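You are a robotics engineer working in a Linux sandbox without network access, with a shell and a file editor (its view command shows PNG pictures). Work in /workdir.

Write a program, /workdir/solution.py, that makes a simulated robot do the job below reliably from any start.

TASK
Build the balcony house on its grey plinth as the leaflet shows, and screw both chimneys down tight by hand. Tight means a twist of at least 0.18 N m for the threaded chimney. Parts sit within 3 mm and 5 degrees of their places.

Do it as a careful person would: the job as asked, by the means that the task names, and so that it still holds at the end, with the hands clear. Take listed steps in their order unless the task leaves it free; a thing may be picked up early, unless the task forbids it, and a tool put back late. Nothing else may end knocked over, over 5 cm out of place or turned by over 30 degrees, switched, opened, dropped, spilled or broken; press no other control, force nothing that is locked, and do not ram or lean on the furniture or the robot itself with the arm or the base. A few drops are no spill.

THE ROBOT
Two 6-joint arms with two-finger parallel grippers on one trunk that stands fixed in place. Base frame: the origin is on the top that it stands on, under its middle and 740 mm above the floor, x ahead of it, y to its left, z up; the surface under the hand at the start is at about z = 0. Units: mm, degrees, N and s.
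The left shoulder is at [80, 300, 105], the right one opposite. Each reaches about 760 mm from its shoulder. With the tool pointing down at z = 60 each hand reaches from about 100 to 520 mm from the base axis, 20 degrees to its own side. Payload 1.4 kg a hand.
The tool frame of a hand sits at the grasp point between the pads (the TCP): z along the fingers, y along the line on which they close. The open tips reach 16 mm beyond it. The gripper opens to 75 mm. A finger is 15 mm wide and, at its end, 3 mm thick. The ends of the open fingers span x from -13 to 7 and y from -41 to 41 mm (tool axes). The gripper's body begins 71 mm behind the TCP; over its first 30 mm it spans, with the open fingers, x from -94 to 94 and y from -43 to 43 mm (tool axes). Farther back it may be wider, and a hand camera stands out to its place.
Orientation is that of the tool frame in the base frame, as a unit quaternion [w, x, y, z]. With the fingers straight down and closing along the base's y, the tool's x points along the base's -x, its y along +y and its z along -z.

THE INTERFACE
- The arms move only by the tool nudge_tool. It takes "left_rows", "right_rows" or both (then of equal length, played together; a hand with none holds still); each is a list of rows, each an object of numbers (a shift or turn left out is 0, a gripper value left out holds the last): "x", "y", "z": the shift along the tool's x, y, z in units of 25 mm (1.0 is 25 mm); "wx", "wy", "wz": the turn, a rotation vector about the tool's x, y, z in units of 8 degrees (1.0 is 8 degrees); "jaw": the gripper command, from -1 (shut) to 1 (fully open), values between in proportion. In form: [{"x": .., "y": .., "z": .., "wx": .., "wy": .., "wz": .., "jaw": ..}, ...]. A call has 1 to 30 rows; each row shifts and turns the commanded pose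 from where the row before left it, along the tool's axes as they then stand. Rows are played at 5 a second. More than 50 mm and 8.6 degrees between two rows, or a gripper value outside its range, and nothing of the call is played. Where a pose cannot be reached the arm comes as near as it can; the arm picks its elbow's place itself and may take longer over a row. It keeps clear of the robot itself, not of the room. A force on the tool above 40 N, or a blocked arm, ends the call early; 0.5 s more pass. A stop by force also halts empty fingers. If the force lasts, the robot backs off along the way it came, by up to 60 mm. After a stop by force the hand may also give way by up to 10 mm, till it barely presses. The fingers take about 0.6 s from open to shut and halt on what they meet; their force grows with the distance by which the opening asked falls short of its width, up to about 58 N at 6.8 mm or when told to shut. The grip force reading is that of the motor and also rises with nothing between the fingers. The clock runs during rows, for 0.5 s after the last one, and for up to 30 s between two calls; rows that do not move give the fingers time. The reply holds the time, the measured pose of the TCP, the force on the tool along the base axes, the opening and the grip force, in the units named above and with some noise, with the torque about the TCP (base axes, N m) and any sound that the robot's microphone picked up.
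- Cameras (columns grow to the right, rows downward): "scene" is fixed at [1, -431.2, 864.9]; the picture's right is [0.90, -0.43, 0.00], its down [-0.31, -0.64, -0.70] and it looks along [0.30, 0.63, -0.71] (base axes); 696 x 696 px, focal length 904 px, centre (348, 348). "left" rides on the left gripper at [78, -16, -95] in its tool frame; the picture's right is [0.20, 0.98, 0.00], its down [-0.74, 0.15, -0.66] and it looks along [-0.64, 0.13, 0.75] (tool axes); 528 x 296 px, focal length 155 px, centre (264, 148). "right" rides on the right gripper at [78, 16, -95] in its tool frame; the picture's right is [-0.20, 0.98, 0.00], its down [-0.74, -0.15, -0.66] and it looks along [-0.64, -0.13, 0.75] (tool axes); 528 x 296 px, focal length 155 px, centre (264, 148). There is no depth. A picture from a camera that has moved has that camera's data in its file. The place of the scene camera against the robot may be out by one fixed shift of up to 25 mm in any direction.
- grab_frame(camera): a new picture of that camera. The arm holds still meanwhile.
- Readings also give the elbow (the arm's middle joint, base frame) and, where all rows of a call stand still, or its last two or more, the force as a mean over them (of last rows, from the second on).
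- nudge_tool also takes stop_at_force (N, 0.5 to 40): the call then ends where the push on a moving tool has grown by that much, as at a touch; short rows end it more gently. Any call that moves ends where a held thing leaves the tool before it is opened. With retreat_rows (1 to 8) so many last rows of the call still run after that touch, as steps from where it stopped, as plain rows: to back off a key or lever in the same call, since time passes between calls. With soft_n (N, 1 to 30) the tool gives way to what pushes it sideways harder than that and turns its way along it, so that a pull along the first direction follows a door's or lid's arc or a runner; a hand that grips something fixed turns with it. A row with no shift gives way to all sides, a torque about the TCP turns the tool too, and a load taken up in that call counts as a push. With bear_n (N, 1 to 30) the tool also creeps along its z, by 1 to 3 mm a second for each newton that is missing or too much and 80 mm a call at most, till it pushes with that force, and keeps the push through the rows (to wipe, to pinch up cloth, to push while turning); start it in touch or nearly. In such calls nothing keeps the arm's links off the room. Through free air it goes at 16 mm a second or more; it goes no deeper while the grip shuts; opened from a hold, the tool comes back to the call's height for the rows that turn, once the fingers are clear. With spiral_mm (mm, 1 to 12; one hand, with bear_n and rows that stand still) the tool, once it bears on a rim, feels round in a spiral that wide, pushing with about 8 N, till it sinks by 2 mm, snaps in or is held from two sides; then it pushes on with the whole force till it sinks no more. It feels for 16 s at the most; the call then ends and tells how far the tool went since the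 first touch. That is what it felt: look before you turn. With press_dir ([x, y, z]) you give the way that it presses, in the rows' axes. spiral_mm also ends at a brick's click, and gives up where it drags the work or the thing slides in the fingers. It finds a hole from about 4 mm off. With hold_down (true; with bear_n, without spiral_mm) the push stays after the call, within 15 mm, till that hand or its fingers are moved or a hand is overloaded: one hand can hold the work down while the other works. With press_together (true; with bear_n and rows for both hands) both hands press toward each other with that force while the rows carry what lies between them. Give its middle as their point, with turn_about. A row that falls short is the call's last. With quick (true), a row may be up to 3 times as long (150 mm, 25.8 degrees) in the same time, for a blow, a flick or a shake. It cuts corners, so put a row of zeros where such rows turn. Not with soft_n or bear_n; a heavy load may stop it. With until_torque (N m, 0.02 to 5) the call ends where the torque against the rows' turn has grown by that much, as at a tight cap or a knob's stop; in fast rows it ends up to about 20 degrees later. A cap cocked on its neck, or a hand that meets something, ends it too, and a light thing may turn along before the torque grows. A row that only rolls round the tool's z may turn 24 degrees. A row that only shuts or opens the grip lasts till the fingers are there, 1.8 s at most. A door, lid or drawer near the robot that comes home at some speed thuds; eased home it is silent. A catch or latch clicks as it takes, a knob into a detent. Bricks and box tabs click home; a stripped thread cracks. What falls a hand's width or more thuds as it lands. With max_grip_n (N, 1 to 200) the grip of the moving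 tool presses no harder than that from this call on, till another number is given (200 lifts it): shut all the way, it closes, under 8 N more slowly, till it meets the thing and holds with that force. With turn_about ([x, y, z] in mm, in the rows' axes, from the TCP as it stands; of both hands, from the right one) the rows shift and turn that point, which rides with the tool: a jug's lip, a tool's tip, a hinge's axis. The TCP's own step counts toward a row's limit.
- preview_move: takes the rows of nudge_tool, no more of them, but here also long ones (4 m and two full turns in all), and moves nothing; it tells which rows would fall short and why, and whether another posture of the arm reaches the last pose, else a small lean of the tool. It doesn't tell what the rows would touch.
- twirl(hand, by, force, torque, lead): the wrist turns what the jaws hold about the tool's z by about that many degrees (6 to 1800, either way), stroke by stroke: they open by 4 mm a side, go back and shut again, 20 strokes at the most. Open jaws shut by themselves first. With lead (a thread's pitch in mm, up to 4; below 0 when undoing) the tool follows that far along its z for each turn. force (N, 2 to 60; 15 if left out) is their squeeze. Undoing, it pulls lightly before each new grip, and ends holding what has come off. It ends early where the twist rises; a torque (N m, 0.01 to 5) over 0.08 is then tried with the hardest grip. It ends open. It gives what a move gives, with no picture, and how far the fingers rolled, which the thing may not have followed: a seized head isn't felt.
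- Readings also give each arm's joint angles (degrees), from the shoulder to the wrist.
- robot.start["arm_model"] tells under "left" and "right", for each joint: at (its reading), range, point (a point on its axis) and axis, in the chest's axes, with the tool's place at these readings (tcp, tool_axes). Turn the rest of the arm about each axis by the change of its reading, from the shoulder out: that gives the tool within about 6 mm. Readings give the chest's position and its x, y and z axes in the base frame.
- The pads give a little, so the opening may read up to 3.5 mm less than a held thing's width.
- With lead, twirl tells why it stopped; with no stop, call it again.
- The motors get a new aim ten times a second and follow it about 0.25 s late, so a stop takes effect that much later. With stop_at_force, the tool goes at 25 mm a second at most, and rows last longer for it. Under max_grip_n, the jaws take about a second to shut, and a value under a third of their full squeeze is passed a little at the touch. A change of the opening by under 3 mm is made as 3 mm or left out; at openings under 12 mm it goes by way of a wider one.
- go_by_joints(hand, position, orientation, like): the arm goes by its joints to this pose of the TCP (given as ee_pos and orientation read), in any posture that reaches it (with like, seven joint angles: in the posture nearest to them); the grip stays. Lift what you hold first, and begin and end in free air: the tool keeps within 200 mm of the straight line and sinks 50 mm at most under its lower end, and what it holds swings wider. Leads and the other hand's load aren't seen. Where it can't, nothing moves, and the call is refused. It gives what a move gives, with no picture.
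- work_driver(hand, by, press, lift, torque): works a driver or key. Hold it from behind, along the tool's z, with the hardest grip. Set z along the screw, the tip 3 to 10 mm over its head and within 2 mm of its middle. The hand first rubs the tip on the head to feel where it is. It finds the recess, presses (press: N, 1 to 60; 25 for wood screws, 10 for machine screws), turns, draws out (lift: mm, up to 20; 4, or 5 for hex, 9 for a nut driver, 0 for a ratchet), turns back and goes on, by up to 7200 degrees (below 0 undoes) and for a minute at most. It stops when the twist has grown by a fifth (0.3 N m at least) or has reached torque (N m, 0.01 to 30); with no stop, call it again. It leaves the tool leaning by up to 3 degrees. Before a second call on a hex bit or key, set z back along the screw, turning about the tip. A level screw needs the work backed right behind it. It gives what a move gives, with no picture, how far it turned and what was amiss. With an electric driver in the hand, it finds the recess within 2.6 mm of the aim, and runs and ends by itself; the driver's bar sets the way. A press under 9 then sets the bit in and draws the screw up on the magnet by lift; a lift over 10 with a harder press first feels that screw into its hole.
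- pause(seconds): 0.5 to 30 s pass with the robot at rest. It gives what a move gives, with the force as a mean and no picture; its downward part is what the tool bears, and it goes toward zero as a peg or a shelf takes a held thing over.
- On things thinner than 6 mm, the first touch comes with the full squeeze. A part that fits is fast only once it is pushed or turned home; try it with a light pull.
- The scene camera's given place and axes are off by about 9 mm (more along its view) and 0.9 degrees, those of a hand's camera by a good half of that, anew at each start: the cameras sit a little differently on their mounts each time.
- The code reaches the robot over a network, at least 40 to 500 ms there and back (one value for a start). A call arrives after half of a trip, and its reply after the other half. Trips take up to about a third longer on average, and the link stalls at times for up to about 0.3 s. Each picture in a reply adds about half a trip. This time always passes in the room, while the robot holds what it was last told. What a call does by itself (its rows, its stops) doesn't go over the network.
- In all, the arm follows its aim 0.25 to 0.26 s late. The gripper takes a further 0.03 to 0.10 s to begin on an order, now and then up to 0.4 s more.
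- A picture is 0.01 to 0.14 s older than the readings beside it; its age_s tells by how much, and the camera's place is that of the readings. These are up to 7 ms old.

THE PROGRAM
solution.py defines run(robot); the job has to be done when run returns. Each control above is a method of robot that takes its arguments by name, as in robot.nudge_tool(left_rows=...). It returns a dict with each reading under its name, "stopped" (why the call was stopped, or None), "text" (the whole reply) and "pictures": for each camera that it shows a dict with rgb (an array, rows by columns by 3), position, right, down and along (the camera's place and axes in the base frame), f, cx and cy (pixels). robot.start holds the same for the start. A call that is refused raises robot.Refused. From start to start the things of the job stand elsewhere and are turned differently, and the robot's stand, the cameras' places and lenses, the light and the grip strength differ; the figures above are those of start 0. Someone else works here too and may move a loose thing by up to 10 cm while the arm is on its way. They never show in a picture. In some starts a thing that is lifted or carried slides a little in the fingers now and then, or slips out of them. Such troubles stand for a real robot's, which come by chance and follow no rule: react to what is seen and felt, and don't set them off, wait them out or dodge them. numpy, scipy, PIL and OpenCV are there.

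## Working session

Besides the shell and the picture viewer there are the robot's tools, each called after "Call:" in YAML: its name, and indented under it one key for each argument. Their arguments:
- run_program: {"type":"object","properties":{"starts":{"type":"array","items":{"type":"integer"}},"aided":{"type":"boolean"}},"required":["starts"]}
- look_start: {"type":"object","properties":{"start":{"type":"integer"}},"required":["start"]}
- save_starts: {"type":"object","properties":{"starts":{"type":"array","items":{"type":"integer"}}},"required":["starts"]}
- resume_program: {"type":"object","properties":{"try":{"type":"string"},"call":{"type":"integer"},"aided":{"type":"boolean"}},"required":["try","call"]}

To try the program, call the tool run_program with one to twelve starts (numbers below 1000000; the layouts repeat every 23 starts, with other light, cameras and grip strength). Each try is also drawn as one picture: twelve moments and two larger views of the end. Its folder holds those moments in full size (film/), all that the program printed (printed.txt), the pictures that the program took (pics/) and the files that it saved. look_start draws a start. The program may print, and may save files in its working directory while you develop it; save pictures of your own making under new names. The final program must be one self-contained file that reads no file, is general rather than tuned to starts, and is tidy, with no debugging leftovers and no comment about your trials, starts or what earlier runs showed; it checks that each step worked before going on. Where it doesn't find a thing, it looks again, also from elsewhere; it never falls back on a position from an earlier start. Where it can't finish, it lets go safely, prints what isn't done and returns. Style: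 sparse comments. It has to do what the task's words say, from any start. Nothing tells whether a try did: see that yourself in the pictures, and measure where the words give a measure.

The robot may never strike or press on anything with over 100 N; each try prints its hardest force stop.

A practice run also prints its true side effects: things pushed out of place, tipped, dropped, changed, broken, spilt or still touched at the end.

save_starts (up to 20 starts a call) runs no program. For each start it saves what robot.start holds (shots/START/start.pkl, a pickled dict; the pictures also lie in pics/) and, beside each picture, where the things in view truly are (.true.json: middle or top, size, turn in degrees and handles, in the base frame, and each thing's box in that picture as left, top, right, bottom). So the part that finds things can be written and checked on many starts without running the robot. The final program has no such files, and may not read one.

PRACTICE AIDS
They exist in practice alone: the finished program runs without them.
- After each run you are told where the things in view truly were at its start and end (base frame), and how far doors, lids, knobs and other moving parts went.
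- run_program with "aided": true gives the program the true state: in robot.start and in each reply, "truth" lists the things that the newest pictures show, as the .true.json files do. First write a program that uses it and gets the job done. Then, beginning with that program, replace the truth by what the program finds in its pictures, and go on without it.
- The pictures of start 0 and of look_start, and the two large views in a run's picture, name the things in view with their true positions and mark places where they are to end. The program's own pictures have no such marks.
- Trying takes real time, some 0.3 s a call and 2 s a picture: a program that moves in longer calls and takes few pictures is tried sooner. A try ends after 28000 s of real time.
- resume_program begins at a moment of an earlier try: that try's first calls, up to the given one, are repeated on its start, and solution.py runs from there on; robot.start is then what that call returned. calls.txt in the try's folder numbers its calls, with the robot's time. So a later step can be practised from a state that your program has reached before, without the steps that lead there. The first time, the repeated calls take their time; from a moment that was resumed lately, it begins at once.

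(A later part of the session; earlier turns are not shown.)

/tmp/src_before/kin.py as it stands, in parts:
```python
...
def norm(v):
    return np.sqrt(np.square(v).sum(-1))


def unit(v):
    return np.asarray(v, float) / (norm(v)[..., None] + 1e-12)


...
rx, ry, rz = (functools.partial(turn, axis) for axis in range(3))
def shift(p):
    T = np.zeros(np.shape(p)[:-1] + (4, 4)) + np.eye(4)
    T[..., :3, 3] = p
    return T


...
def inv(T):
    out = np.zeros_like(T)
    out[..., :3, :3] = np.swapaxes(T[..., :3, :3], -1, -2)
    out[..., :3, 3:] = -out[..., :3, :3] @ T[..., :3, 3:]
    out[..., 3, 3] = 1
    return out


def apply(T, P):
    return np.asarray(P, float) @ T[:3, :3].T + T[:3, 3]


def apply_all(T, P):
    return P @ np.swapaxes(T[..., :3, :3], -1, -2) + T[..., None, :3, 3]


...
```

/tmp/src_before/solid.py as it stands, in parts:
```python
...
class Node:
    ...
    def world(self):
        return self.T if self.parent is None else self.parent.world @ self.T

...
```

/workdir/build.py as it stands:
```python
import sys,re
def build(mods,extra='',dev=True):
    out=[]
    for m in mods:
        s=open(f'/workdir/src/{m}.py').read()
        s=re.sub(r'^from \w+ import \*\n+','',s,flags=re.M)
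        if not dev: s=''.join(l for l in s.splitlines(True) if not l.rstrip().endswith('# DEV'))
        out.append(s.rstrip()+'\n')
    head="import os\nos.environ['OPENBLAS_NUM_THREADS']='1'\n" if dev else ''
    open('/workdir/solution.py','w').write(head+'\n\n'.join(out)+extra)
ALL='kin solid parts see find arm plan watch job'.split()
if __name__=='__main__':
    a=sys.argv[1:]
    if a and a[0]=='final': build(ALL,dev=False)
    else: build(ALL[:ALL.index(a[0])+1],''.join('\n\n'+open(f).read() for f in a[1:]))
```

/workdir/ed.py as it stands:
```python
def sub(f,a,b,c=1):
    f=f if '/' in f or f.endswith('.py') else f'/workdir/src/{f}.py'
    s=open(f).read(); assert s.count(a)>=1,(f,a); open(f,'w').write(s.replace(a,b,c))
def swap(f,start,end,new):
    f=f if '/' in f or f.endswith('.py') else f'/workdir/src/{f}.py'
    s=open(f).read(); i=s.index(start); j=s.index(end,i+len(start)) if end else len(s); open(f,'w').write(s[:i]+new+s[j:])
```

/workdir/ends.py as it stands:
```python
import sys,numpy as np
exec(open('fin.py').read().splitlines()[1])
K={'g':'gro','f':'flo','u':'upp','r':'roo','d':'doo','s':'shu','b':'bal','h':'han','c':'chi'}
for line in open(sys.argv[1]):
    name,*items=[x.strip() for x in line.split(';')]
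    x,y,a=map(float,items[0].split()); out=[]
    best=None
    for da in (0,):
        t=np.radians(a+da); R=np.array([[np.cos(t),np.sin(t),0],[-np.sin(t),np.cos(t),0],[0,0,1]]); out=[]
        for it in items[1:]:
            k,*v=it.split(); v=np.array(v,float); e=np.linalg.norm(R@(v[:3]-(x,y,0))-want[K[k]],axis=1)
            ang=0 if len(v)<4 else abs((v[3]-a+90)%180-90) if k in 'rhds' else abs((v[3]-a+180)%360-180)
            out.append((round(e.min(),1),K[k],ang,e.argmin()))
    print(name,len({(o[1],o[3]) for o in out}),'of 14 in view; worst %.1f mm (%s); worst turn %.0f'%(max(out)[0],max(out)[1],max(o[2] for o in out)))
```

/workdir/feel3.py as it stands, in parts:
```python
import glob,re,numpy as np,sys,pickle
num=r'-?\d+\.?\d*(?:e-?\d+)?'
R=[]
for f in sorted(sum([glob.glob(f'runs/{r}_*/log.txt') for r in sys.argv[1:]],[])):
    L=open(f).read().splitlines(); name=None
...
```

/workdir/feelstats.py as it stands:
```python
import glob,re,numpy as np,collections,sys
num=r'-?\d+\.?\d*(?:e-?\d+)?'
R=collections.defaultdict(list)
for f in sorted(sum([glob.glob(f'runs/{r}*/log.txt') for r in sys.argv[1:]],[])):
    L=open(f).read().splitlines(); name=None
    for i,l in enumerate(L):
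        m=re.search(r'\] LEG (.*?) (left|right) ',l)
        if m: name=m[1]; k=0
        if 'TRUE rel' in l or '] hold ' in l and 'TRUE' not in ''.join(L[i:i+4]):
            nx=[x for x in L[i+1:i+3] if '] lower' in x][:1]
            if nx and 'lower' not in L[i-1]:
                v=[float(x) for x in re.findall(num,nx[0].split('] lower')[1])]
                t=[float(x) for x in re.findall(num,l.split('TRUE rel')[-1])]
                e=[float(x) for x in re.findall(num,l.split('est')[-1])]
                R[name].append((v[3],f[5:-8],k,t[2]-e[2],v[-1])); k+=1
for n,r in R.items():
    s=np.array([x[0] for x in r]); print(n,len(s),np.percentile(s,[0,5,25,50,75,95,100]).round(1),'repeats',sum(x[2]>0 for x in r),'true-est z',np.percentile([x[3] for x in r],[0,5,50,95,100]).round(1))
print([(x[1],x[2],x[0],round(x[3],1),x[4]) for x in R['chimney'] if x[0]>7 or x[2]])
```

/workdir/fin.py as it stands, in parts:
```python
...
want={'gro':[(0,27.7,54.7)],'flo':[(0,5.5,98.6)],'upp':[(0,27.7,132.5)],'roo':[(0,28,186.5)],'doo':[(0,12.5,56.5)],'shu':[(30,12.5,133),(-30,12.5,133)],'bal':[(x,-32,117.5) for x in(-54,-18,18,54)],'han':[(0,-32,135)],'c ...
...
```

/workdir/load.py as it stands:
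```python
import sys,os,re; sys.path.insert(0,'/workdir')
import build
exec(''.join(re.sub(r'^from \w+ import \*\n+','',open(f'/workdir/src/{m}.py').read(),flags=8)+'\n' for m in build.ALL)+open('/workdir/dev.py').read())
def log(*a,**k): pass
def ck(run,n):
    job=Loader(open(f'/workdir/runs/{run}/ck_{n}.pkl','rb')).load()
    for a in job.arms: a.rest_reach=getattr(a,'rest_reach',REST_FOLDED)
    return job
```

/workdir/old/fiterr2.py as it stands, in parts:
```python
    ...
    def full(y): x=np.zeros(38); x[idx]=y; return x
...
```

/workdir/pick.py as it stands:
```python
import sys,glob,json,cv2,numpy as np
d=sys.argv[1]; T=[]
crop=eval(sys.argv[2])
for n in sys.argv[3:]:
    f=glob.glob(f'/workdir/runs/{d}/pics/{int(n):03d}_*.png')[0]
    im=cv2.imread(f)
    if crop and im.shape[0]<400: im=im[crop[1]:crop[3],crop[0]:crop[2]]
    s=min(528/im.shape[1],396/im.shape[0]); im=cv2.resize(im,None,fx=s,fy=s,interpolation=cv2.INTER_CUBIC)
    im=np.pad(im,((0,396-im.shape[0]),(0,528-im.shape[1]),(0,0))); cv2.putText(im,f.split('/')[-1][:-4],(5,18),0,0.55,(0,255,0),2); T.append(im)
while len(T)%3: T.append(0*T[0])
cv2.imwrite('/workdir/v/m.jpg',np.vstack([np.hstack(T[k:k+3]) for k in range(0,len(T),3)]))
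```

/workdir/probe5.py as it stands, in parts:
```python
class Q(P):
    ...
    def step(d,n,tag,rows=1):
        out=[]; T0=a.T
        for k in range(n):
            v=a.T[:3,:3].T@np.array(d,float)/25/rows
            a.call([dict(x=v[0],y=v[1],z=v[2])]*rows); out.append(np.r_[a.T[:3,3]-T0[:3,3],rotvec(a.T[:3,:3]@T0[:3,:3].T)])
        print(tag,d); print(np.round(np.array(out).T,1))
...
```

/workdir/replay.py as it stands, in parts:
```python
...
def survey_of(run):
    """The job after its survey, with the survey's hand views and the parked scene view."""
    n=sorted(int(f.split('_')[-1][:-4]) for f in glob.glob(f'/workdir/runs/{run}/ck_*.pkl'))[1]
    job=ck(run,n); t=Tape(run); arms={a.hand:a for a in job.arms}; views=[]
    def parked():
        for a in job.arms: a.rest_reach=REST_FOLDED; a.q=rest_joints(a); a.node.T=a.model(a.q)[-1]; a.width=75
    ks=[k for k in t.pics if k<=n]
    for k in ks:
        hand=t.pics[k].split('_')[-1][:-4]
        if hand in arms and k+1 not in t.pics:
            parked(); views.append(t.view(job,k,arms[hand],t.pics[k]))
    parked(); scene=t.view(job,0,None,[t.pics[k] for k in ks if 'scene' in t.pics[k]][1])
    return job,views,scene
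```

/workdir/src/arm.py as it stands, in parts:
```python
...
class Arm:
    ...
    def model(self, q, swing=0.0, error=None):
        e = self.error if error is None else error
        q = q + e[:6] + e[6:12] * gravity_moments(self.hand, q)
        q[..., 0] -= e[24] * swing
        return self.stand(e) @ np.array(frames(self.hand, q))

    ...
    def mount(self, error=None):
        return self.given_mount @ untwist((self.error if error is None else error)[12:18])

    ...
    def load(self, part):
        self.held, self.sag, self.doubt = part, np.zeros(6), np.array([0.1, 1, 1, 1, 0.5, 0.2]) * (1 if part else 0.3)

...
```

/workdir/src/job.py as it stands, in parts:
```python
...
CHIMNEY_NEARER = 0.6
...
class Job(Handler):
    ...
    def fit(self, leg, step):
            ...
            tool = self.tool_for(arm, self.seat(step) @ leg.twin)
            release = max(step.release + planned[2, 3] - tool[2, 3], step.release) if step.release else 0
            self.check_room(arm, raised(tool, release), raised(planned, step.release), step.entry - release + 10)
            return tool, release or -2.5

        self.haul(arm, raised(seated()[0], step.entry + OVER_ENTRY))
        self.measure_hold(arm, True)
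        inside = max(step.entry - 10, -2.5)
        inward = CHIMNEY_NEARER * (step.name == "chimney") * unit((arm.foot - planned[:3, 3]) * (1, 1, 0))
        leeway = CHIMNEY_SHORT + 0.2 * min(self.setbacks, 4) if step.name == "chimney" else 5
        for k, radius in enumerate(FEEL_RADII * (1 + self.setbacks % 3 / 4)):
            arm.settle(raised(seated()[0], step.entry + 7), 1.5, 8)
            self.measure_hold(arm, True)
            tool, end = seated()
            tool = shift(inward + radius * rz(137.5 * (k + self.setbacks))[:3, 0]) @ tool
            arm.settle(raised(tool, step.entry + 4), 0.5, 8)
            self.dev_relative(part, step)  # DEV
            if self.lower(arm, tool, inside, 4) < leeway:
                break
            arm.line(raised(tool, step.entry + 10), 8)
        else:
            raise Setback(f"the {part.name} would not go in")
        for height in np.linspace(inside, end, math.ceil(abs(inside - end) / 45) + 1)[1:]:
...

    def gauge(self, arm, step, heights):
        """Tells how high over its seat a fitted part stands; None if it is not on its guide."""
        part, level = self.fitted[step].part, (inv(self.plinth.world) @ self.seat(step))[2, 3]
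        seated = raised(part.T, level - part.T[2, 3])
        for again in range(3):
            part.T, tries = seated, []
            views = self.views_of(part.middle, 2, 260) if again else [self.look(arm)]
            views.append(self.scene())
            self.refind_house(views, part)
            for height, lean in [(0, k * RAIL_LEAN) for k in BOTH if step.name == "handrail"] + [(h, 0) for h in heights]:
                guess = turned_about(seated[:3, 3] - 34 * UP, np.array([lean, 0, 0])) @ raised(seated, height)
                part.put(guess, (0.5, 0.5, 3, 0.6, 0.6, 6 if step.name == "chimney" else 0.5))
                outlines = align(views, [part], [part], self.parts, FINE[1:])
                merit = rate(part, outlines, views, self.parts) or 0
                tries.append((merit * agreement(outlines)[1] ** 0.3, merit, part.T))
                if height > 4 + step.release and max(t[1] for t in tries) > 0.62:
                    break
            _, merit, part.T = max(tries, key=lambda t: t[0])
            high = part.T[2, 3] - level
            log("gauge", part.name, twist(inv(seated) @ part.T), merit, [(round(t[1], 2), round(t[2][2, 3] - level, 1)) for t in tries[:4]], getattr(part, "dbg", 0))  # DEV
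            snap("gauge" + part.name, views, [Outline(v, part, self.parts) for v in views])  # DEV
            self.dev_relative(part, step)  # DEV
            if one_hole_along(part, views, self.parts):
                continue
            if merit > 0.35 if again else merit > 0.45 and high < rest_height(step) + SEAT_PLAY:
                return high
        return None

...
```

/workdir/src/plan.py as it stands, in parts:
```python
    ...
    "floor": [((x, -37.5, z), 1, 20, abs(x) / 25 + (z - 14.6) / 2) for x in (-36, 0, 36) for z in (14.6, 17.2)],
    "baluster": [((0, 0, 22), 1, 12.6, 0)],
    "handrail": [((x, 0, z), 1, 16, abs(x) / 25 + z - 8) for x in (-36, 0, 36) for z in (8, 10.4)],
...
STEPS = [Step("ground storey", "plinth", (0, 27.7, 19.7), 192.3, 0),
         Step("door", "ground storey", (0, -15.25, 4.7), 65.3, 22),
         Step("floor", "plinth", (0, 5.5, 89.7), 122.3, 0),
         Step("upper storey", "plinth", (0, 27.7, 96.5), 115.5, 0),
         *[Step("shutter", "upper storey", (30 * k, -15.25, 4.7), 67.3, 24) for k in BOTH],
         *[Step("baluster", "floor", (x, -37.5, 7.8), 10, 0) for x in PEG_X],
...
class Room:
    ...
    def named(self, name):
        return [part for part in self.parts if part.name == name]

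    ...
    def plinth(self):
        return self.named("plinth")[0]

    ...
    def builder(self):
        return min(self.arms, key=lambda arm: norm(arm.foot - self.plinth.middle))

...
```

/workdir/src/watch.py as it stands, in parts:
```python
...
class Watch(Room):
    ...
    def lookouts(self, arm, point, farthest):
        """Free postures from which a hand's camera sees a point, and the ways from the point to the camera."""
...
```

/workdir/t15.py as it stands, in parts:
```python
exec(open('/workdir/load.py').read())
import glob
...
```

```bash
cd /workdir; cmp solution.py old/solution_048.py && echo same; cat > e048.txt <<'E'
229;424 139 -60;g 448 152 55 -61;f 428 142 99 -61;u 449 152 133 -61;r 449 152 187 119;d 435 144 57 -61;s 421 170 133 -61;s 449 119 133 -61;b 422 77 118;b 369 171 118;b 386 139 118;b 404 108 118;h 395 123 135 -61;c 470 113 220;c 426 192 220
230;423 187 -168;g 429 160 55 -167;f 424 181 99 -168;u 429 160 133 -168;r 429 161 187 -168;d 426 175 57 -167;s 455 182 133 -168;s 397 169 133 -168;b 433 221 118;b 398 213 118;b 363 206 118;b 468 228 118;h 416 218 135 -168;c 385 150 220;c 473 169 220
231;394 -195 -128;g 415 -212 55 -129;f 397 -198 99 -128;u 415 -212 133 -128;r 415 -211 187 52;d 404 -203 57 -129;s 421 -179 133 -128;s 384 -226 133 -128;b 335 -218 118;b 378 -162 118;b 400 -133 118;b 357 -190 118;h 368 -176 135 52;c 444 -177 220;c 388 -247 220
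232;365 130 -67;g 392 140 55 -68;f 370 133 99 -68;u 391 141 133 -68;r 390 141 187 112;d 378 134 57 -68;s 365 164 133 -68;s 388 109 133 -68;b 356 69 118;b 315 169 118;b 342 103 118;b 328 136 118;h 334 120 135 112;c 409 99 220;c 374 182 220
233;386 -172 -11;g 392 -146 55 -11;f 388 -168 99 -11;u 392 -146 133 -11;r 392 -145 187 169;b 328 -195 118;h 381 -206 135 168;c 436 -154 220;c 347 -136 220
234;386 -181 -121;g 410 -194 55 -121;f 390 -184 99 -121;u 409 -194 133 -121;r 409 -195 187 -121;b 330 -210 118;h 358 -164 135 -121;c 386 -234 220
235;404 227 -67;g 429 237 55 -67;f 409 228 99 -67;u 429 237 133 -67;r 430 238 187 113;d 415 231 57 -66;s 404 258 133 -67;s 427 203 133 -67;b 395 164 118;b 367 230 118;b 381 197 118;b 353 263 118;h 375 214 135 113;c 448 197 220;c 412 279 220
236;403 230 -51;g 424 247 55 -51;f 407 232 99 -51;u 424 247 133 -51;r 426 247 187 -51;d 412 237 57 -51;s 394 261 133 -51;s 432 215 133 -51;b 412 167 118;b 344 251 118;b 389 194 118;b 366 223 118;h 378 209 135 -51;c 396 282 220;c 453 213 220
237;379 -173 -14;g 385 -146 55 -14;f 380 -168 99 -14;u 384 -146 133 -14;r 384 -146 187 -14;b 318 -192 118;h 371 -206 135 167;c 342 -135 220;c 429 -156 220
238;399 220 -56;g 422 236 55 -57;f 404 223 99 -57;u 423 236 133 -56;r 423 236 187 123;d 410 228 57 -57;s 394 252 133 -56;s 426 202 133 -56;b 402 158 118;b 344 248 118;b 363 218 118;b 383 188 118;h 374 203 135 123;c 448 198 220;c 398 273 220
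239;391 192 -167;g 397 165 55 -167;f 391 186 99 -166;u 397 166 133 -167;r 398 166 187 -167;d 394 179 57 -167;s 422 188 133 -167;s 365 173 133 -167;b 329 210 118;b 435 236 118;b 365 218 118;b 399 227 118;h 382 223 135 -166;c 353 155 220;c 441 175 220
240;386 134 -65;g 411 146 55 -65;f 391 137 99 -65;u 412 145 133 -66;r 412 146 187 -65;d 397 139 57 -65;s 386 166 133 -66;s 411 112 133 -66;b 365 105 118;b 334 171 118;b 350 138 118;b 380 73 118;h 358 123 135 115;c 430 105 220;c 392 187 220
E
python ends.py e048.txt; python lfmove.py 048; python front.py 048; grep -nE "DEV|open\(|truth|pickle|snap\(|import os" solution.py; sed -n 1,14p solution.py
```

```text
same
229 14 of 14 in view; worst 1.7 mm (shu); worst turn 1
230 14 of 14 in view; worst 2.0 mm (bal); worst turn 1
231 14 of 14 in view; worst 2.1 mm (bal); worst turn 1
232 14 of 14 in view; worst 2.9 mm (han); worst turn 1
233 8 of 14 in view; worst 2.8 mm (han); worst turn 1
234 7 of 14 in view; worst 1.6 mm (upp); worst turn 0
235 14 of 14 in view; worst 1.5 mm (shu); worst turn 1
236 14 of 14 in view; worst 2.0 mm (bal); worst turn 0
237 8 of 14 in view; worst 2.0 mm (han); worst turn 1
238 14 of 14 in view; worst 2.1 mm (bal); worst turn 1
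239 14 of 14 in view; worst 2.5 mm (bal); worst turn 1
240 14 of 14 in view; worst 2.7 mm (han); worst turn 1
048 229:0.1(348) 230:0.1(262) 231:0.1(253)/0.1(79) 232:0.2(388) 233:0.2(212)/0.1(28) 234:0.1(46) 235:0.1(225)/0.2(8) 236:0.1(248) 237:0.2(191)/0.1(34) 238:0.2(244) 239:0.2(245)/0.2(166) 240:0.1(434)
import collections
import contextlib
import functools
import itertools
import math

import cv2
import numpy as np
from scipy.sparse import coo_matrix
from scipy.sparse.csgraph import dijkstra
from scipy.spatial import cKDTree
from scipy.spatial.transform import Rotation

# ---------------------------------------------------------------- poses and arm kinematics
```

View /workdir/v/front.jpg

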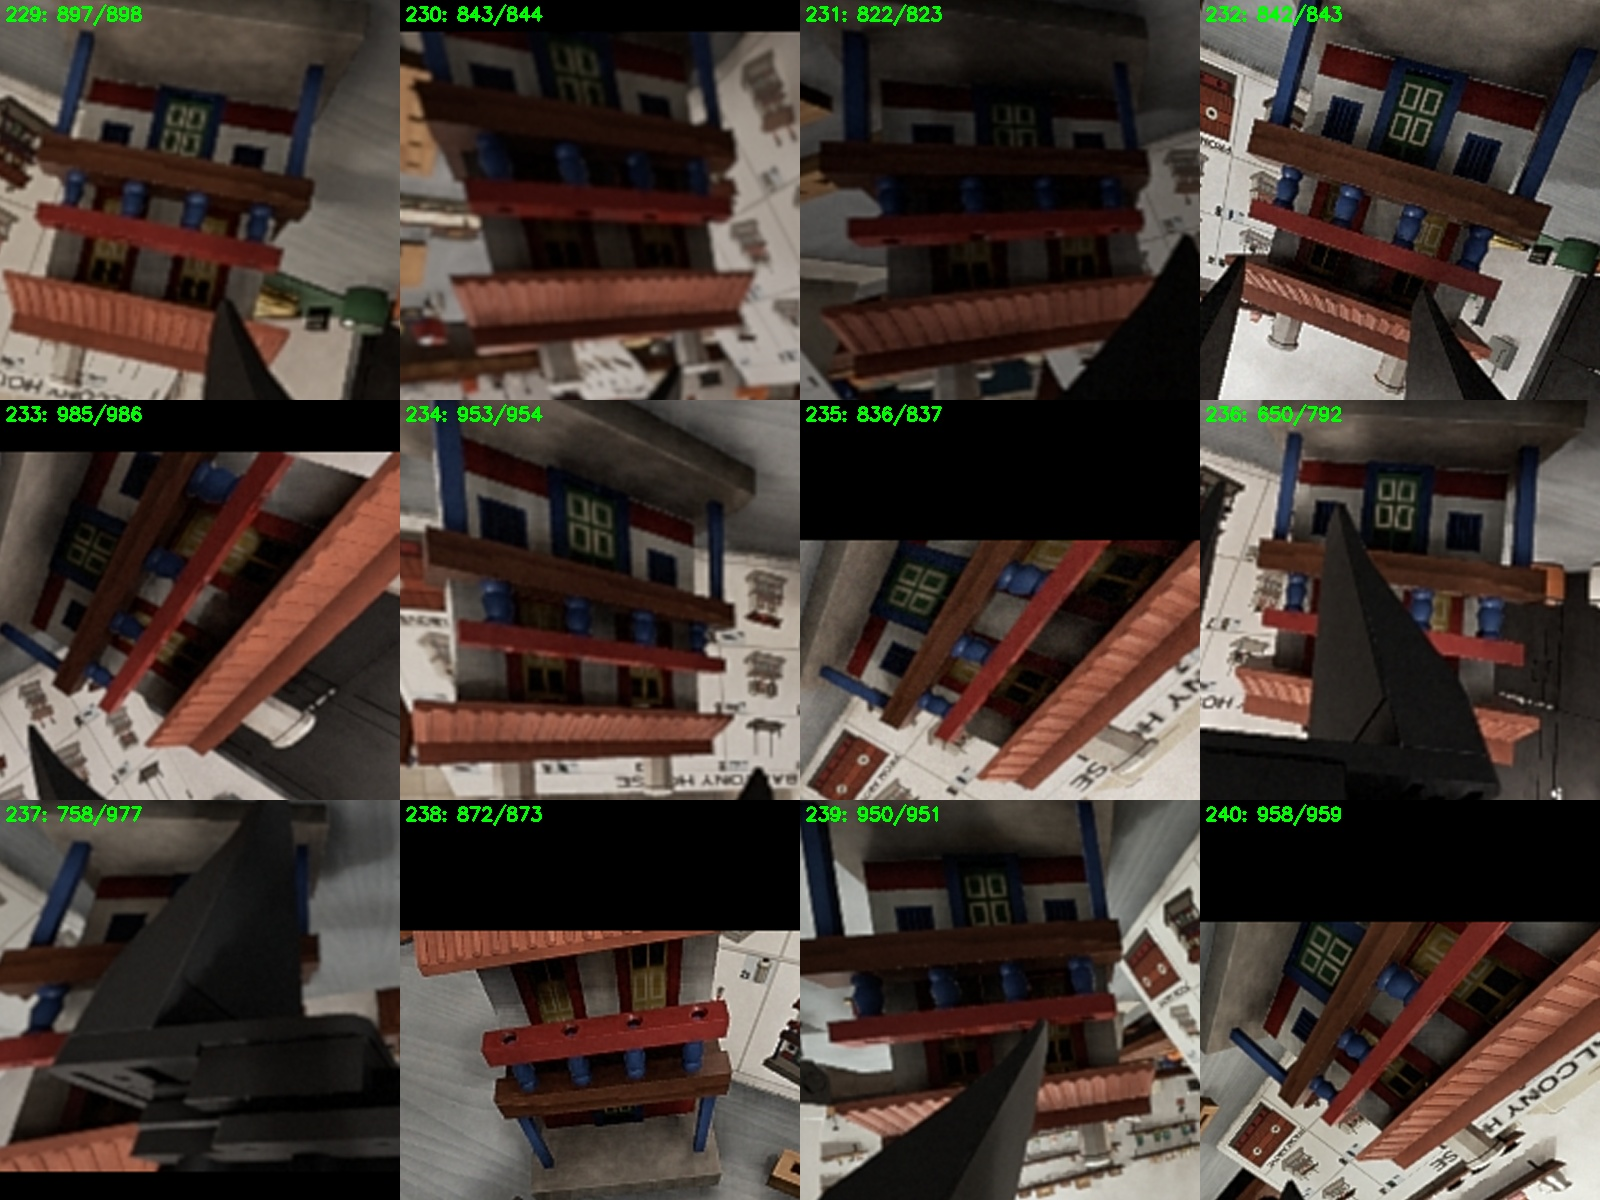

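View /workdir/runs/048_start234/film.png

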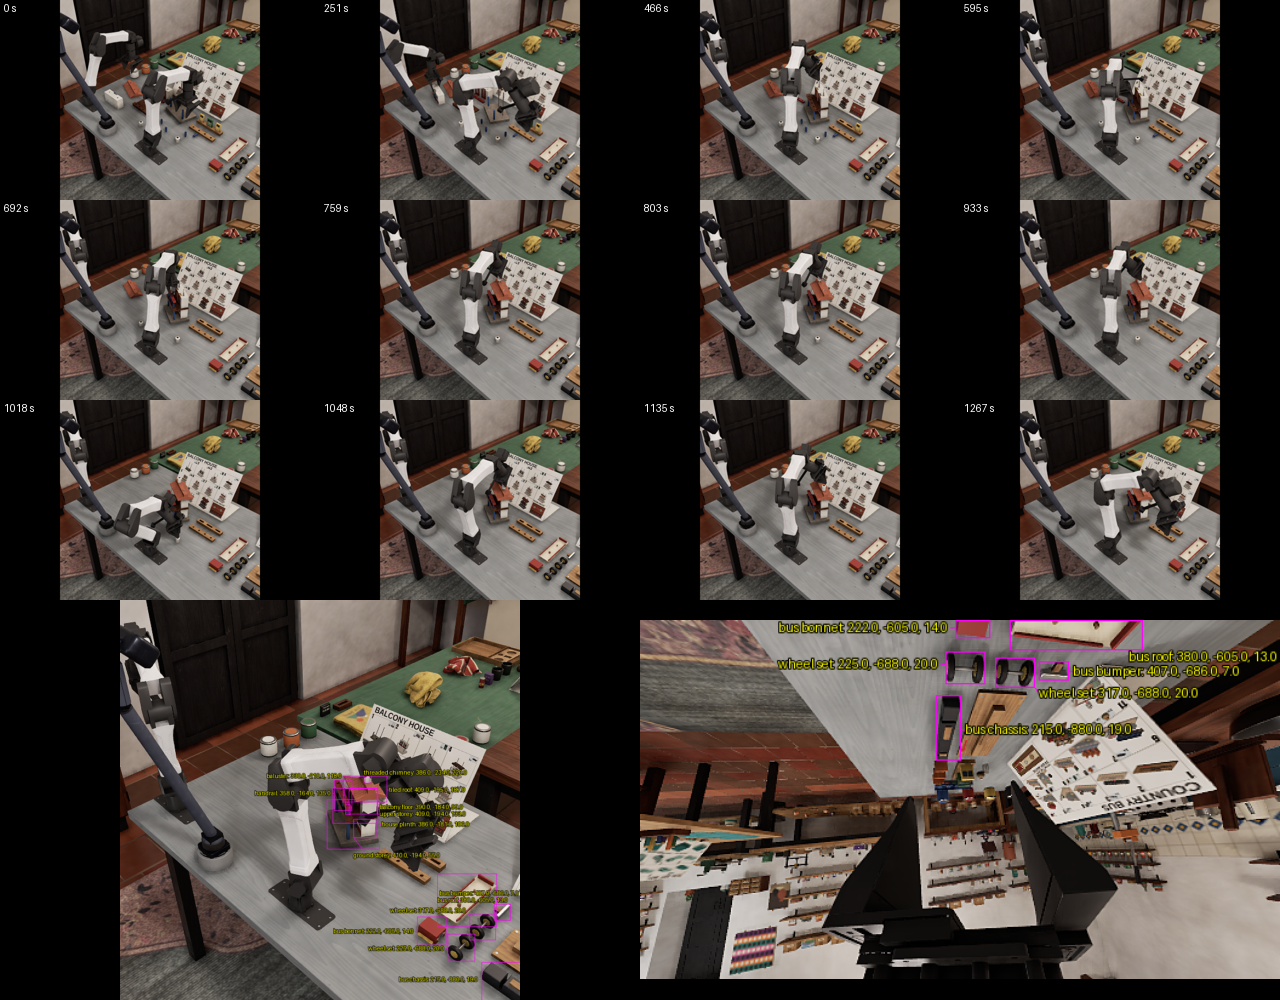

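```bash
cd /workdir; cat > margin.py <<'E'
import sys,glob,pickle,numpy as np,collections
np.set_printoptions(precision=2,suppress=True,linewidth=200)
exec(open('fin.py').read().splitlines()[1])
K={'g':'gro','f':'flo','u':'upp','r':'roo','d':'doo','s':'shu','b':'bal','h':'han','c':'chi'}
runs=[]
for f in sorted(glob.glob('e0*.txt')):
    for line in open(f):
        name,*items=[x.strip() for x in line.split(';')]
        runs.append((f[1:4]+'_'+name,np.array(items[0].split(),float),[(K[i.split()[0]],np.array(i.split()[1:],float)) for i in items[1:]]))
for f in sorted(sum([glob.glob(f'runs/{r}_*/truth.pkl') for r in '023 035 036 038 042 044 047'.split()+sys.argv[1:]],[])):
    T=pickle.load(open(f,'rb'))[-1][1]; T=list({(t[0],tuple(t[1])):t for t in T}.values()); p=[t for t in T if t[0]=='plinth']
    if p: runs.append((f[5:-10],np.r_[p[0][1][:2],p[0][2]],[(t[0][:3],np.r_[t[1],t[2]]) for t in T if t[0]!='plinth']))
rng=np.random.default_rng(0); A=collections.defaultdict(list); rows=[]
for name,pl,items in runs:
    ch=[v for k,v in items if k=='chi' and v[2]==220]
    if len(ch)<2: continue
    N=40000; p=pl[:2]+rng.uniform(-.5,.5,(N,2)); a=np.radians(pl[2]+rng.uniform(-.5,.5,N)); ex=np.c_[np.cos(a),np.sin(a)]; ey=np.c_[-np.sin(a),np.cos(a)]
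    ok=np.ones(N,bool)
    for c in ch: x=45*np.sign((c[:2]-pl[:2])@ex[0]); ok&=(abs(p+x*ex+28*ey-c[:2])<.56).all(1)
    if not ok.any(): print('none',name); continue
    p,ex,ey,a=p[ok].mean(0),ex[ok].mean(0),ey[ok].mean(0),np.degrees(a[ok].mean()); E=collections.defaultdict(list)
    for k,v in items:
        e=np.r_[(v[:2]-p)@ex,(v[:2]-p)@ey,v[2]]-want[k]; e=e[np.linalg.norm(e,axis=1).argmin()]
        if abs(e).max()<9: A[k].append(e); E[k].append(e[:2])
    if E['han'] and E['flo'] and E['bal']: rows.append((np.linalg.norm(E['han'][0]),name,E['han'][0],np.mean(E['bal'],0),E['flo'][0],len(E['bal']),pl[2]))
print(len(rows))
for k,v in A.items(): v=np.array(v); d=np.linalg.norm(v[:,:2],axis=1); print(k,len(v),v.mean(0),v.std(0),np.percentile(d,[50,90,99,100]))
for r in sorted(rows,key=lambda r:-r[0])[:12]: print('%.2f'%r[0],*r[1:])
H=np.array([r[2] for r in rows]);F=np.array([r[4] for r in rows]); print('han-flo',(H-F).mean(0),(H-F).std(0),np.histogram((H-F)[:,1],np.arange(-3,3.1,.5))[0])
E
python margin.py; ls runs/048_start237/pics | grep png | sort -n | tail -3; python pick.py 048_start237 None $(ls runs/048_start237/pics | grep png | sort -n | tail -2 | cut -d_ -f1)
```

```text
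133
gro 132 [0.17 0.04 0.3 ] [0.63 0.65 0.  ] [0.84 1.35 1.77 1.88]
flo 134 [ 0.03 -0.1   0.4 ] [0.73 0.62 0.  ] [0.88 1.36 1.79 1.84]
upp 134 [ 0.03 -0.12  0.5 ] [0.64 0.64 0.  ] [0.87 1.31 1.5  1.63]
roo 134 [ 0.02 -0.14  0.5 ] [0.71 0.77 0.  ] [1.03 1.5  1.93 2.21]
doo 115 [0.15 0.11 0.5 ] [0.83 0.76 0.  ] [0.98 1.77 2.34 2.75]
shu 242 [ 0.01 -0.22  0.  ] [0.9  0.82 0.  ] [1.1  1.75 2.12 2.25]
bal 498 [-0.07 -0.01  0.5 ] [0.94 0.8  0.  ] [1.11 1.77 2.33 2.61]
han 134 [-0.04 -0.12  0.  ] [0.95 0.82 0.  ] [1.05 1.92 2.69 3.19]
chi 268 [0.01 0.01 0.  ] [0.23 0.22 0.  ] [0.28 0.47 0.61 0.64]
3.19 048_232 [-3.1  -0.73] [-1.93  0.13] [-1.13 -0.  ] 4 -67.0
2.70 038_start142 [-2.68  0.28] [-1.36 -0.34] [-1.13 -0.06] 4 -124.0
2.69 048_240 [-1.64  2.13] [-0.83  0.92] [-0.39  0.45] 4 -65.0
2.60 048_233 [ 1.63 -2.03] [ 1.51 -1.58] [ 1.08 -0.89] 1 -11.0
2.30 042_start179 [-2.23 -0.57] [-1.28 -0.1 ] [-1.14 -0.44] 4 -71.0
2.16 048_237 [ 0.26 -2.14] [-0.54 -1.15] [-0.04 -0.59] 1 -14.0
2.13 045_217 [ 2.02 -0.68] [ 1.36 -0.93] [ 0.97 -1.52] 4 -66.0
2.04 022_70 [ 1.59 -1.28] [ 1.18 -0.33] [ 0.72 -0.19] 4 -128.0
2.02 022_65 [ 1.02 -1.74] [ 0.78 -0.98] [ 0.01 -0.42] 4 -126.0
1.98 037_154 [ 0.87 -1.78] [ 0.66 -1.24] [ 0.68 -0.68] 2 -17.0
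1.94 037_149 [ 1.76 -0.81] [1.07 0.26] [0.12 0.6 ] 4 -44.0
1.93 036_start140 [0.7 1.8] [0.22 1.17] [0.51 1.3 ] 4 -71.0
han-flo [-0.06 -0.02] [0.67 0.65] [ 0  0  1  9 24 35 33 21  9  1  0  0]
974_scene.png
976_right.png
977_scene.png
```

View /workdir/v/m.jpg

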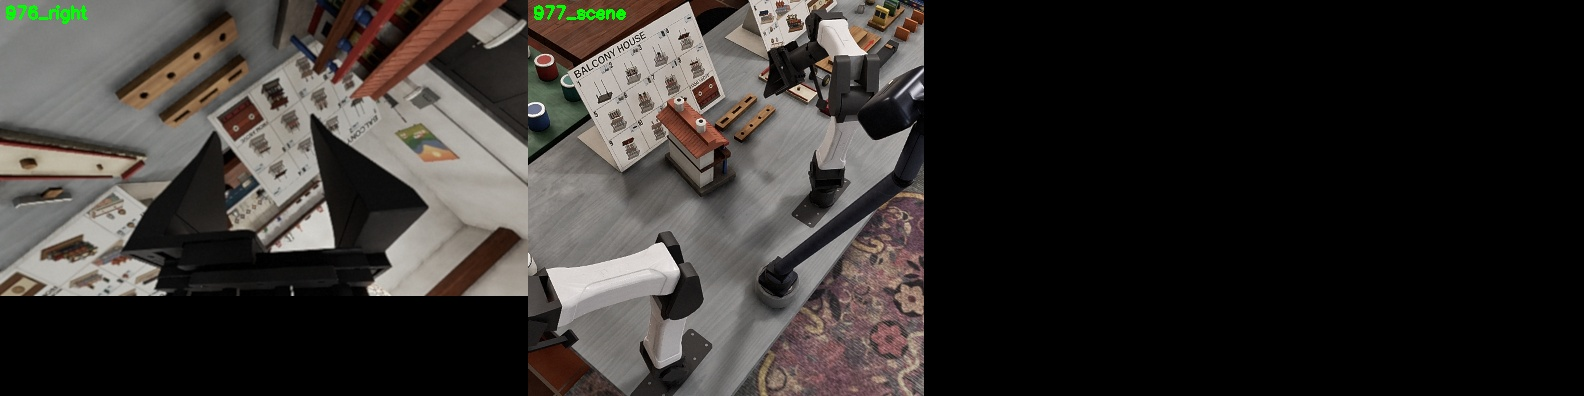

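```bash
cd /workdir; cat > rail.py <<'E'
exec(open('/workdir/load.py').read())
import glob
num=r'-?\d+\.?\d*(?:e-?\d+)?'
def rel(T,name,want):
    p=[t for t in T if t[0]=='plinth']; c=[t for t in T if t[0]==name]
    if not p or not c: return np.full(2,np.nan)
    return (apply(inv(shift(np.subtract(p[0][1],(0,0,106)))@rz(p[0][2])),c[0][1])[:2]-want)
R=[];N=[]
for d in sorted(sum([glob.glob(f'runs/{r}_*') for r in sys.argv[1:]],[])):
    try: T=pickle.load(open(d+'/truth.pkl','rb'))
    except Exception: continue
    L=open(d+'/log.txt').read().splitlines()
    g=[int(l[1:].split()[0]) for l in L if '] gauge handrail' in l]
    if not g or not any(' FINAL ' in l for l in L): continue
    cks=sorted(int(f.split('_')[-1][:-4]) for f in glob.glob(d+'/ck_*.pkl')); n=[c for c in cks if c>=g[0]][0]
    job=ck(d[5:],n); h=job.named('handrail'); f=job.named('floor')[0]
    if not h or h[0].parent is None: continue
    P=inv(job.plinth.world); D=dict(T)
    late=[rel(t,'handrail',(0,-32)) for k,t in T if k>n+40]; latef=[rel(t,'floor',(0,5.5)) for k,t in T if k>n+40]
    u=lambda a:np.nanmean(np.unique(np.array(a),axis=0),0)
    R.append([apply(P,h[0].middle)[:2]-(0,-32),rel(D[n],'handrail',(0,-32)),u(late),rel(T[-1][1],'handrail',(0,-32)),apply(P,f.middle)[:2]-(0,5.5),u(latef),np.mean([apply(P,b.middle)[:2] for b in job.named('baluster')],0)-(0,-32)]);N.append(d[5:])
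R=np.array(R); ok=~np.isnan(R).any((1,2)); R=R[ok]; N=np.array(N)[ok]; print(len(R))
for i,n in enumerate('est placed late end floor_est floor_true bal_est'.split()): print(n,R[:,i].mean(0),R[:,i].std(0))
for a,b,n in ((0,1,'est-placed'),(0,2,'est-late'),(1,3,'placed-end'),(4,5,'floor est-true'),(6,2,'bal est - rail late')): print(n,(R[:,a]-R[:,b]).mean(0),(R[:,a]-R[:,b]).std(0),[round(np.corrcoef(R[:,a,k],R[:,b,k])[0,1],2) for k in (0,1)])
for i in np.argsort(-norm(R[:,2]))[:8]: print(N[i],*R[i])
E
python rail.py 035 036 038 042 044 047; sed -n 36,48p src/plan.py
```

```text
63
est [ 0.06 -0.2 ] [0.81 0.66]
placed [-0.17 -0.14] [0.93 0.75]
late [-0.19 -0.05] [0.89 0.68]
end [-0.19  0.02] [0.91 0.88]
floor_est [-0.03 -0.39] [0.69 0.58]
floor_true [-0.02 -0.06] [0.68 0.52]
bal_est [ 0.   -0.15] [0.68 0.57]
est-placed [ 0.23 -0.05] [0.72 0.55] [0.67, 0.71]
est-late [ 0.25 -0.15] [0.64 0.36] [0.72, 0.85]
placed-end [ 0.02 -0.16] [0.7  0.74] [0.71, 0.6]
floor est-true [-0.01 -0.33] [0.53 0.46] [0.7, 0.65]
bal est - rail late [ 0.2 -0.1] [0.7  0.53] [0.63, 0.66]
042_start179 [-1.36 -0.61] [-1.58 -0.24] [-2.22 -0.55] [-2.85 -0.86] [-0.77 -0.56] [-0.77 -0.37] [-1.13 -0.2 ]
035_start132 [ 0.29 -0.84] [-1.52 -0.72] [-1.88 -1.12] [-0.95 -0.74] [-0.89 -0.91] [-1.14 -0.71] [-0.53 -0.72]
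038_start142 [-0.67  0.39] [-1.77  0.65] [-2.05  0.46] [-2.6   0.09] [-0.26  0.57] [-0.72  0.04] [-0.12  0.64]
044_start196 [ 1.35 -0.38] [ 1.54 -1.58] [ 1.72 -1.13] [ 1.56 -0.72] [ 0.92 -0.52] [ 0.96 -0.75] [ 1.07 -0.12]
047_start228 [-0.73 -0.86] [-2.28 -0.91] [-1.54 -0.79] [-1.02 -0.26] [ 0.24 -1.26] [-0.04 -0.23] [ 0.39 -0.6 ]
036_start140 [0.48 1.57] [0.64 1.54] [0.44 1.61] [0.34 2.27] [0.36 1.17] [0.43 0.94] [0.4  1.11]
035_start134 [1.11 0.85] [0.45 0.94] [1.35 0.96] [0.99 0.95] [0.95 0.33] [0.2  0.36] [1.04 0.42]
035_start131 [ 0.34 -0.96] [-0.37 -1.95] [-1.23 -1.07] [-1.02 -0.3 ] [ 0.6 -1.4] [-0.85 -0.2 ] [ 0.79 -0.98]
# Where the pads may meet on a part: point, closing axis, width, cost. Between two frames a finger would wedge.
PINCHES = {
    "plinth": spots((-68, 68), [-32], [42], 1, 8.4, 0),
    "ground storey": spots((-42, 42), [1.65], [54], 1, 43.3, 0) + spots((-54, 54), [1.65], (40, 52), 1, 43.3, 0.5),
    "upper storey": spots((-15, 15), [0], [54], 1, 46.6, 0) + spots((-60, 60), [1.65], (40, 55), 1, 43.3, 1),
    "door": [((0, 0, 56), 0, 36, 0), ((0, 0, 54), 1, 8, 5)],
    "shutter": [((0, 0, 56), 0, 28, 0), ((0, 0, 54), 1, 8, 5)],
    "floor": [((x, -37.5, z), 1, 20, abs(x) / 25 + (z - 14.6) / 2) for x in (-36, 0, 36) for z in (14.6, 17.2)],
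    "baluster": [((0, 0, 22), 1, 12.6, 0)],
    "handrail": [((x, 0, z), 1, 16, abs(x) / 25 + z - 8) for x in (-36, 0, 36) for z in (8, 10.4)],
    "roof": [((x, 0, z), 1, 22, abs(x) / 15 + (z - 29.4) / 2) for x in (-22, 0, 22) for z in (29.4, 32)],
    "chimney": [((0, 0, 20), 1, 24.2, 0)],
}
```

```bash
cd /workdir; python feelstats.py 042 044 047 | head -9 | cut -c1-110; python - <<'E'
from ed import *
sub('job','''        inward = CHIMNEY_NEARER * (step.name == "chimney") * unit((arm.foot - planned[:3, 3]) * (1, 1, 0))
''','')
sub('job','shift(inward + radius *','shift(self.aim_off(arm, step) + radius *')
sub('job','''    def gauge(self, arm, step, heights):''','''    def aim_off(self, arm, step):
        """How far beside its seat a part is aimed; the handrail makes up for some of the floor's play on the rods."""
        seat = self.seat(step)[:3, 3]
        if step.name == "handrail":
            floor = next(s for s in STEPS if s.name == step.host)
            return 0.7 * (apply(self.plinth.world, np.add(floor.seat, step.seat)) - seat).clip(-1.2, 1.2) * (1, 1, 0)
        return CHIMNEY_NEARER * (step.name == "chimney") * unit((arm.foot - seat) * (1, 1, 0))

    def gauge(self, arm, step, heights):''')
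E
cat > t_over.py <<'E'
exec(open('/workdir/load.py').read())
import glob
S=collections.defaultdict(list)
for d in sorted(glob.glob('runs/044_*')+glob.glob('runs/047_*')):
    n=sorted(int(f.split('_')[-1][:-4]) for f in glob.glob(d+'/ck_*.pkl'))[-1]
    job=ck(d[5:],n); arm=job.builder(); front=apply(job.plinth.world,(0,-50,110))
    print(job.aim_off(arm,STEPS[10])[:2],job.aim_off(arm,STEPS[12])[:2],job.aim_off(arm,STEPS[0])[:2],end=' ')
    for rep in range(4):
        postures,ways=job.lookouts(arm,front,330); C=inv(arm.model(postures)[-1]@arm.mount())
        P=apply_all(C,np.array([l.part.middle for l in job.fitted.values()])); v=P[...,1]/P[...,2]; seen=((v>-0.92)&(v<-0.1)&(abs(P[...,0])<1.6*P[...,2])).mean(1); fr=ways@job.plinth.world[:3,1]
        for k,c in dict(old=fr+abs(unit(apply_all(C,front[None])[:,0])[:,1]+.45),**{f'new{w}':fr+w*abs(unit(P)[...,1]+.4).max(1) for w in (1,2,3)}).items(): S[k].append((seen[c.argmin()],-fr[c.argmin()]))
print()
for k,v in S.items(): print(k,np.percentile(v,[0,10,50],axis=0).T.ravel())
E
timeout 500 python t_over.py; cat front.py | head -30
```

```text
ground storey 60 [-2.8 -2.3 -0.9  1.2  3.   7.8  8.4] repeats 4 true-est z [-2.  -1.4 -0.1  0.   0.4]
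door 31 [-2.1 -1.5  0.5  1.4  1.8  3.5  9.2] repeats 1 true-est z [-0.6 -0.4  0.   0.8  1. ]
floor 41 [-2.4 -1.9 -1.2 -0.3  2.2  3.2  8. ] repeats 2 true-est z [-0.9 -0.7 -0.1  0.5  1.3]
upper storey 56 [-3.8 -2.5 -1.3 -0.1  3.2  3.8  8.3] repeats 1 true-est z [-1.7 -1.1  0.   0.2  0.7]
shutter 72 [-1.8 -1.4 -0.6  0.5  2.2 10.2 10.9] repeats 12 true-est z [-1.3 -0.6  0.2  0.8  1. ]
baluster 148 [-1.5 -0.3  0.5  1.2  2.1  8.8 11. ] repeats 27 true-est z [-1.3 -0.8  0.5  1.6  2.5]
handrail 35 [1.5 1.8 2.3 2.4 2.9 3.7 4.5] repeats 0 true-est z [-0.2  0.   0.7  1.4  4.3]
roof 42 [-2.8 -1.9 -0.9  0.6  3.3 10.5 10.8] repeats 6 true-est z [-2.3 -1.8 -0.7  0.1  0.5]
chimney 179 [ 2.8  6.3  7.   9.8 10.4 10.8 11.2] repeats 116 true-est z [-1.3 -0.9 -0.2  0.5  0.8]
[0.64 0.53] [-0.52 -0.29] [-0. -0.] [-0.12  0.08] [-0.57  0.19] [-0.  0.] [-0.14  0.25] [-0.59 -0.11] [-0. -0.] [0.61 0.34] [-0.56 -0.22] [-0. -0.] [-0.4   0.53] [-0.54 -0.27] [-0. -0.] [0.53 0.84] [-0.57 -0.2 ] [-0. -0.] [0.43 0.84] [-0.54 -0.26] [-0. -0.] [-0.13 -0.11] [-0.54  0.26] [-0.  0.] [-0.1   0.03] [-0.57 -0.18] [-0. -0.] [0.84 0.62] [-0.57 -0.18] [-0. -0.] [0.28 0.25] [-0.51 -0.31] [-0. -0.] [0.72 0.11] [-0.56 -0.21] [-0. -0.] [0.8  0.38] [-0.52 -0.3 ] [-0. -0.] [0.11 0.08] [-0.52  0.3 ] [-0.  0.] [ 0.66 -0.29] [-0.53  0.29] [-0.  0.] [0.29 0.57] [-0.58 -0.17] [-0. -0.] [ 0.04 -0.15] [-0.58  0.14] [-0.  0.] [ 0.33 -0.84] [-0.57  0.18] [-0.  0.] 
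old [0.5  0.79 0.86 0.7  0.83 0.93]
new1 [0.43 0.79 0.93 0.7  0.76 0.9 ]
new2 [0.64 0.79 0.93 0.34 0.64 0.82]
new3 [0.64 0.86 0.93 0.33 0.4  0.79]
import sys,glob,json,cv2,numpy as np
run=sys.argv[1]; tiles=[]
for line in open(f'e{run}.txt'):
    name,pl=line.split(';')[:2]
    if sys.argv[2:] and name not in sys.argv[2:]: continue
    x,y,a=map(float,pl.split()); t=np.radians(a); front=np.array([np.sin(t),-np.cos(t),0]); c=np.array([x,y,115.])+10*front
    fs=sorted(glob.glob(f'runs/{run}_start{name}/pics/*.json'),key=lambda s:int(s.split('/')[-1].split('_')[0])); best=[]
    N=int(fs[-1].split('/')[-1].split('_')[0])
    for f in fs:
        n=int(f.split('/')[-1].split('_')[0])
        if n<N-330: continue
        j=json.load(open(f)); d=c-j['position']; z=d@j['along']
        if z<50: continue
        u,v=j['cx']+j['f']*(d@j['right'])/z,j['cy']+j['f']*(d@j['down'])/z
        if not(20<u<2*j['cx']-20 and 20<v<2*j['cy']-20): continue
        best.append((-(d@front)/np.linalg.norm(d)*(0.2 if 'scene' in f else 1)+n/3000,f,u,v,j['f']/z,n,N))
    _,f,u,v,s,n,N=max(best); im=cv2.imread(f[:-4]+'png'); r=125*s
    M=np.array([[200/r,0,200-200/r*u],[0,200/r,200-200/r*v]]); T=cv2.warpAffine(im,M,(400,400),flags=cv2.INTER_CUBIC)
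    cv2.putText(T,f'{name}: {n}/{N}',(5,20),0,0.6,(0,255,0),2); tiles.append(T)
while len(tiles)%4: tiles.append(0*tiles[0])
cv2.imwrite('v/front.jpg',np.vstack([np.hstack(tiles[k:k+4]) for k in range(0,len(tiles),4)]))
```

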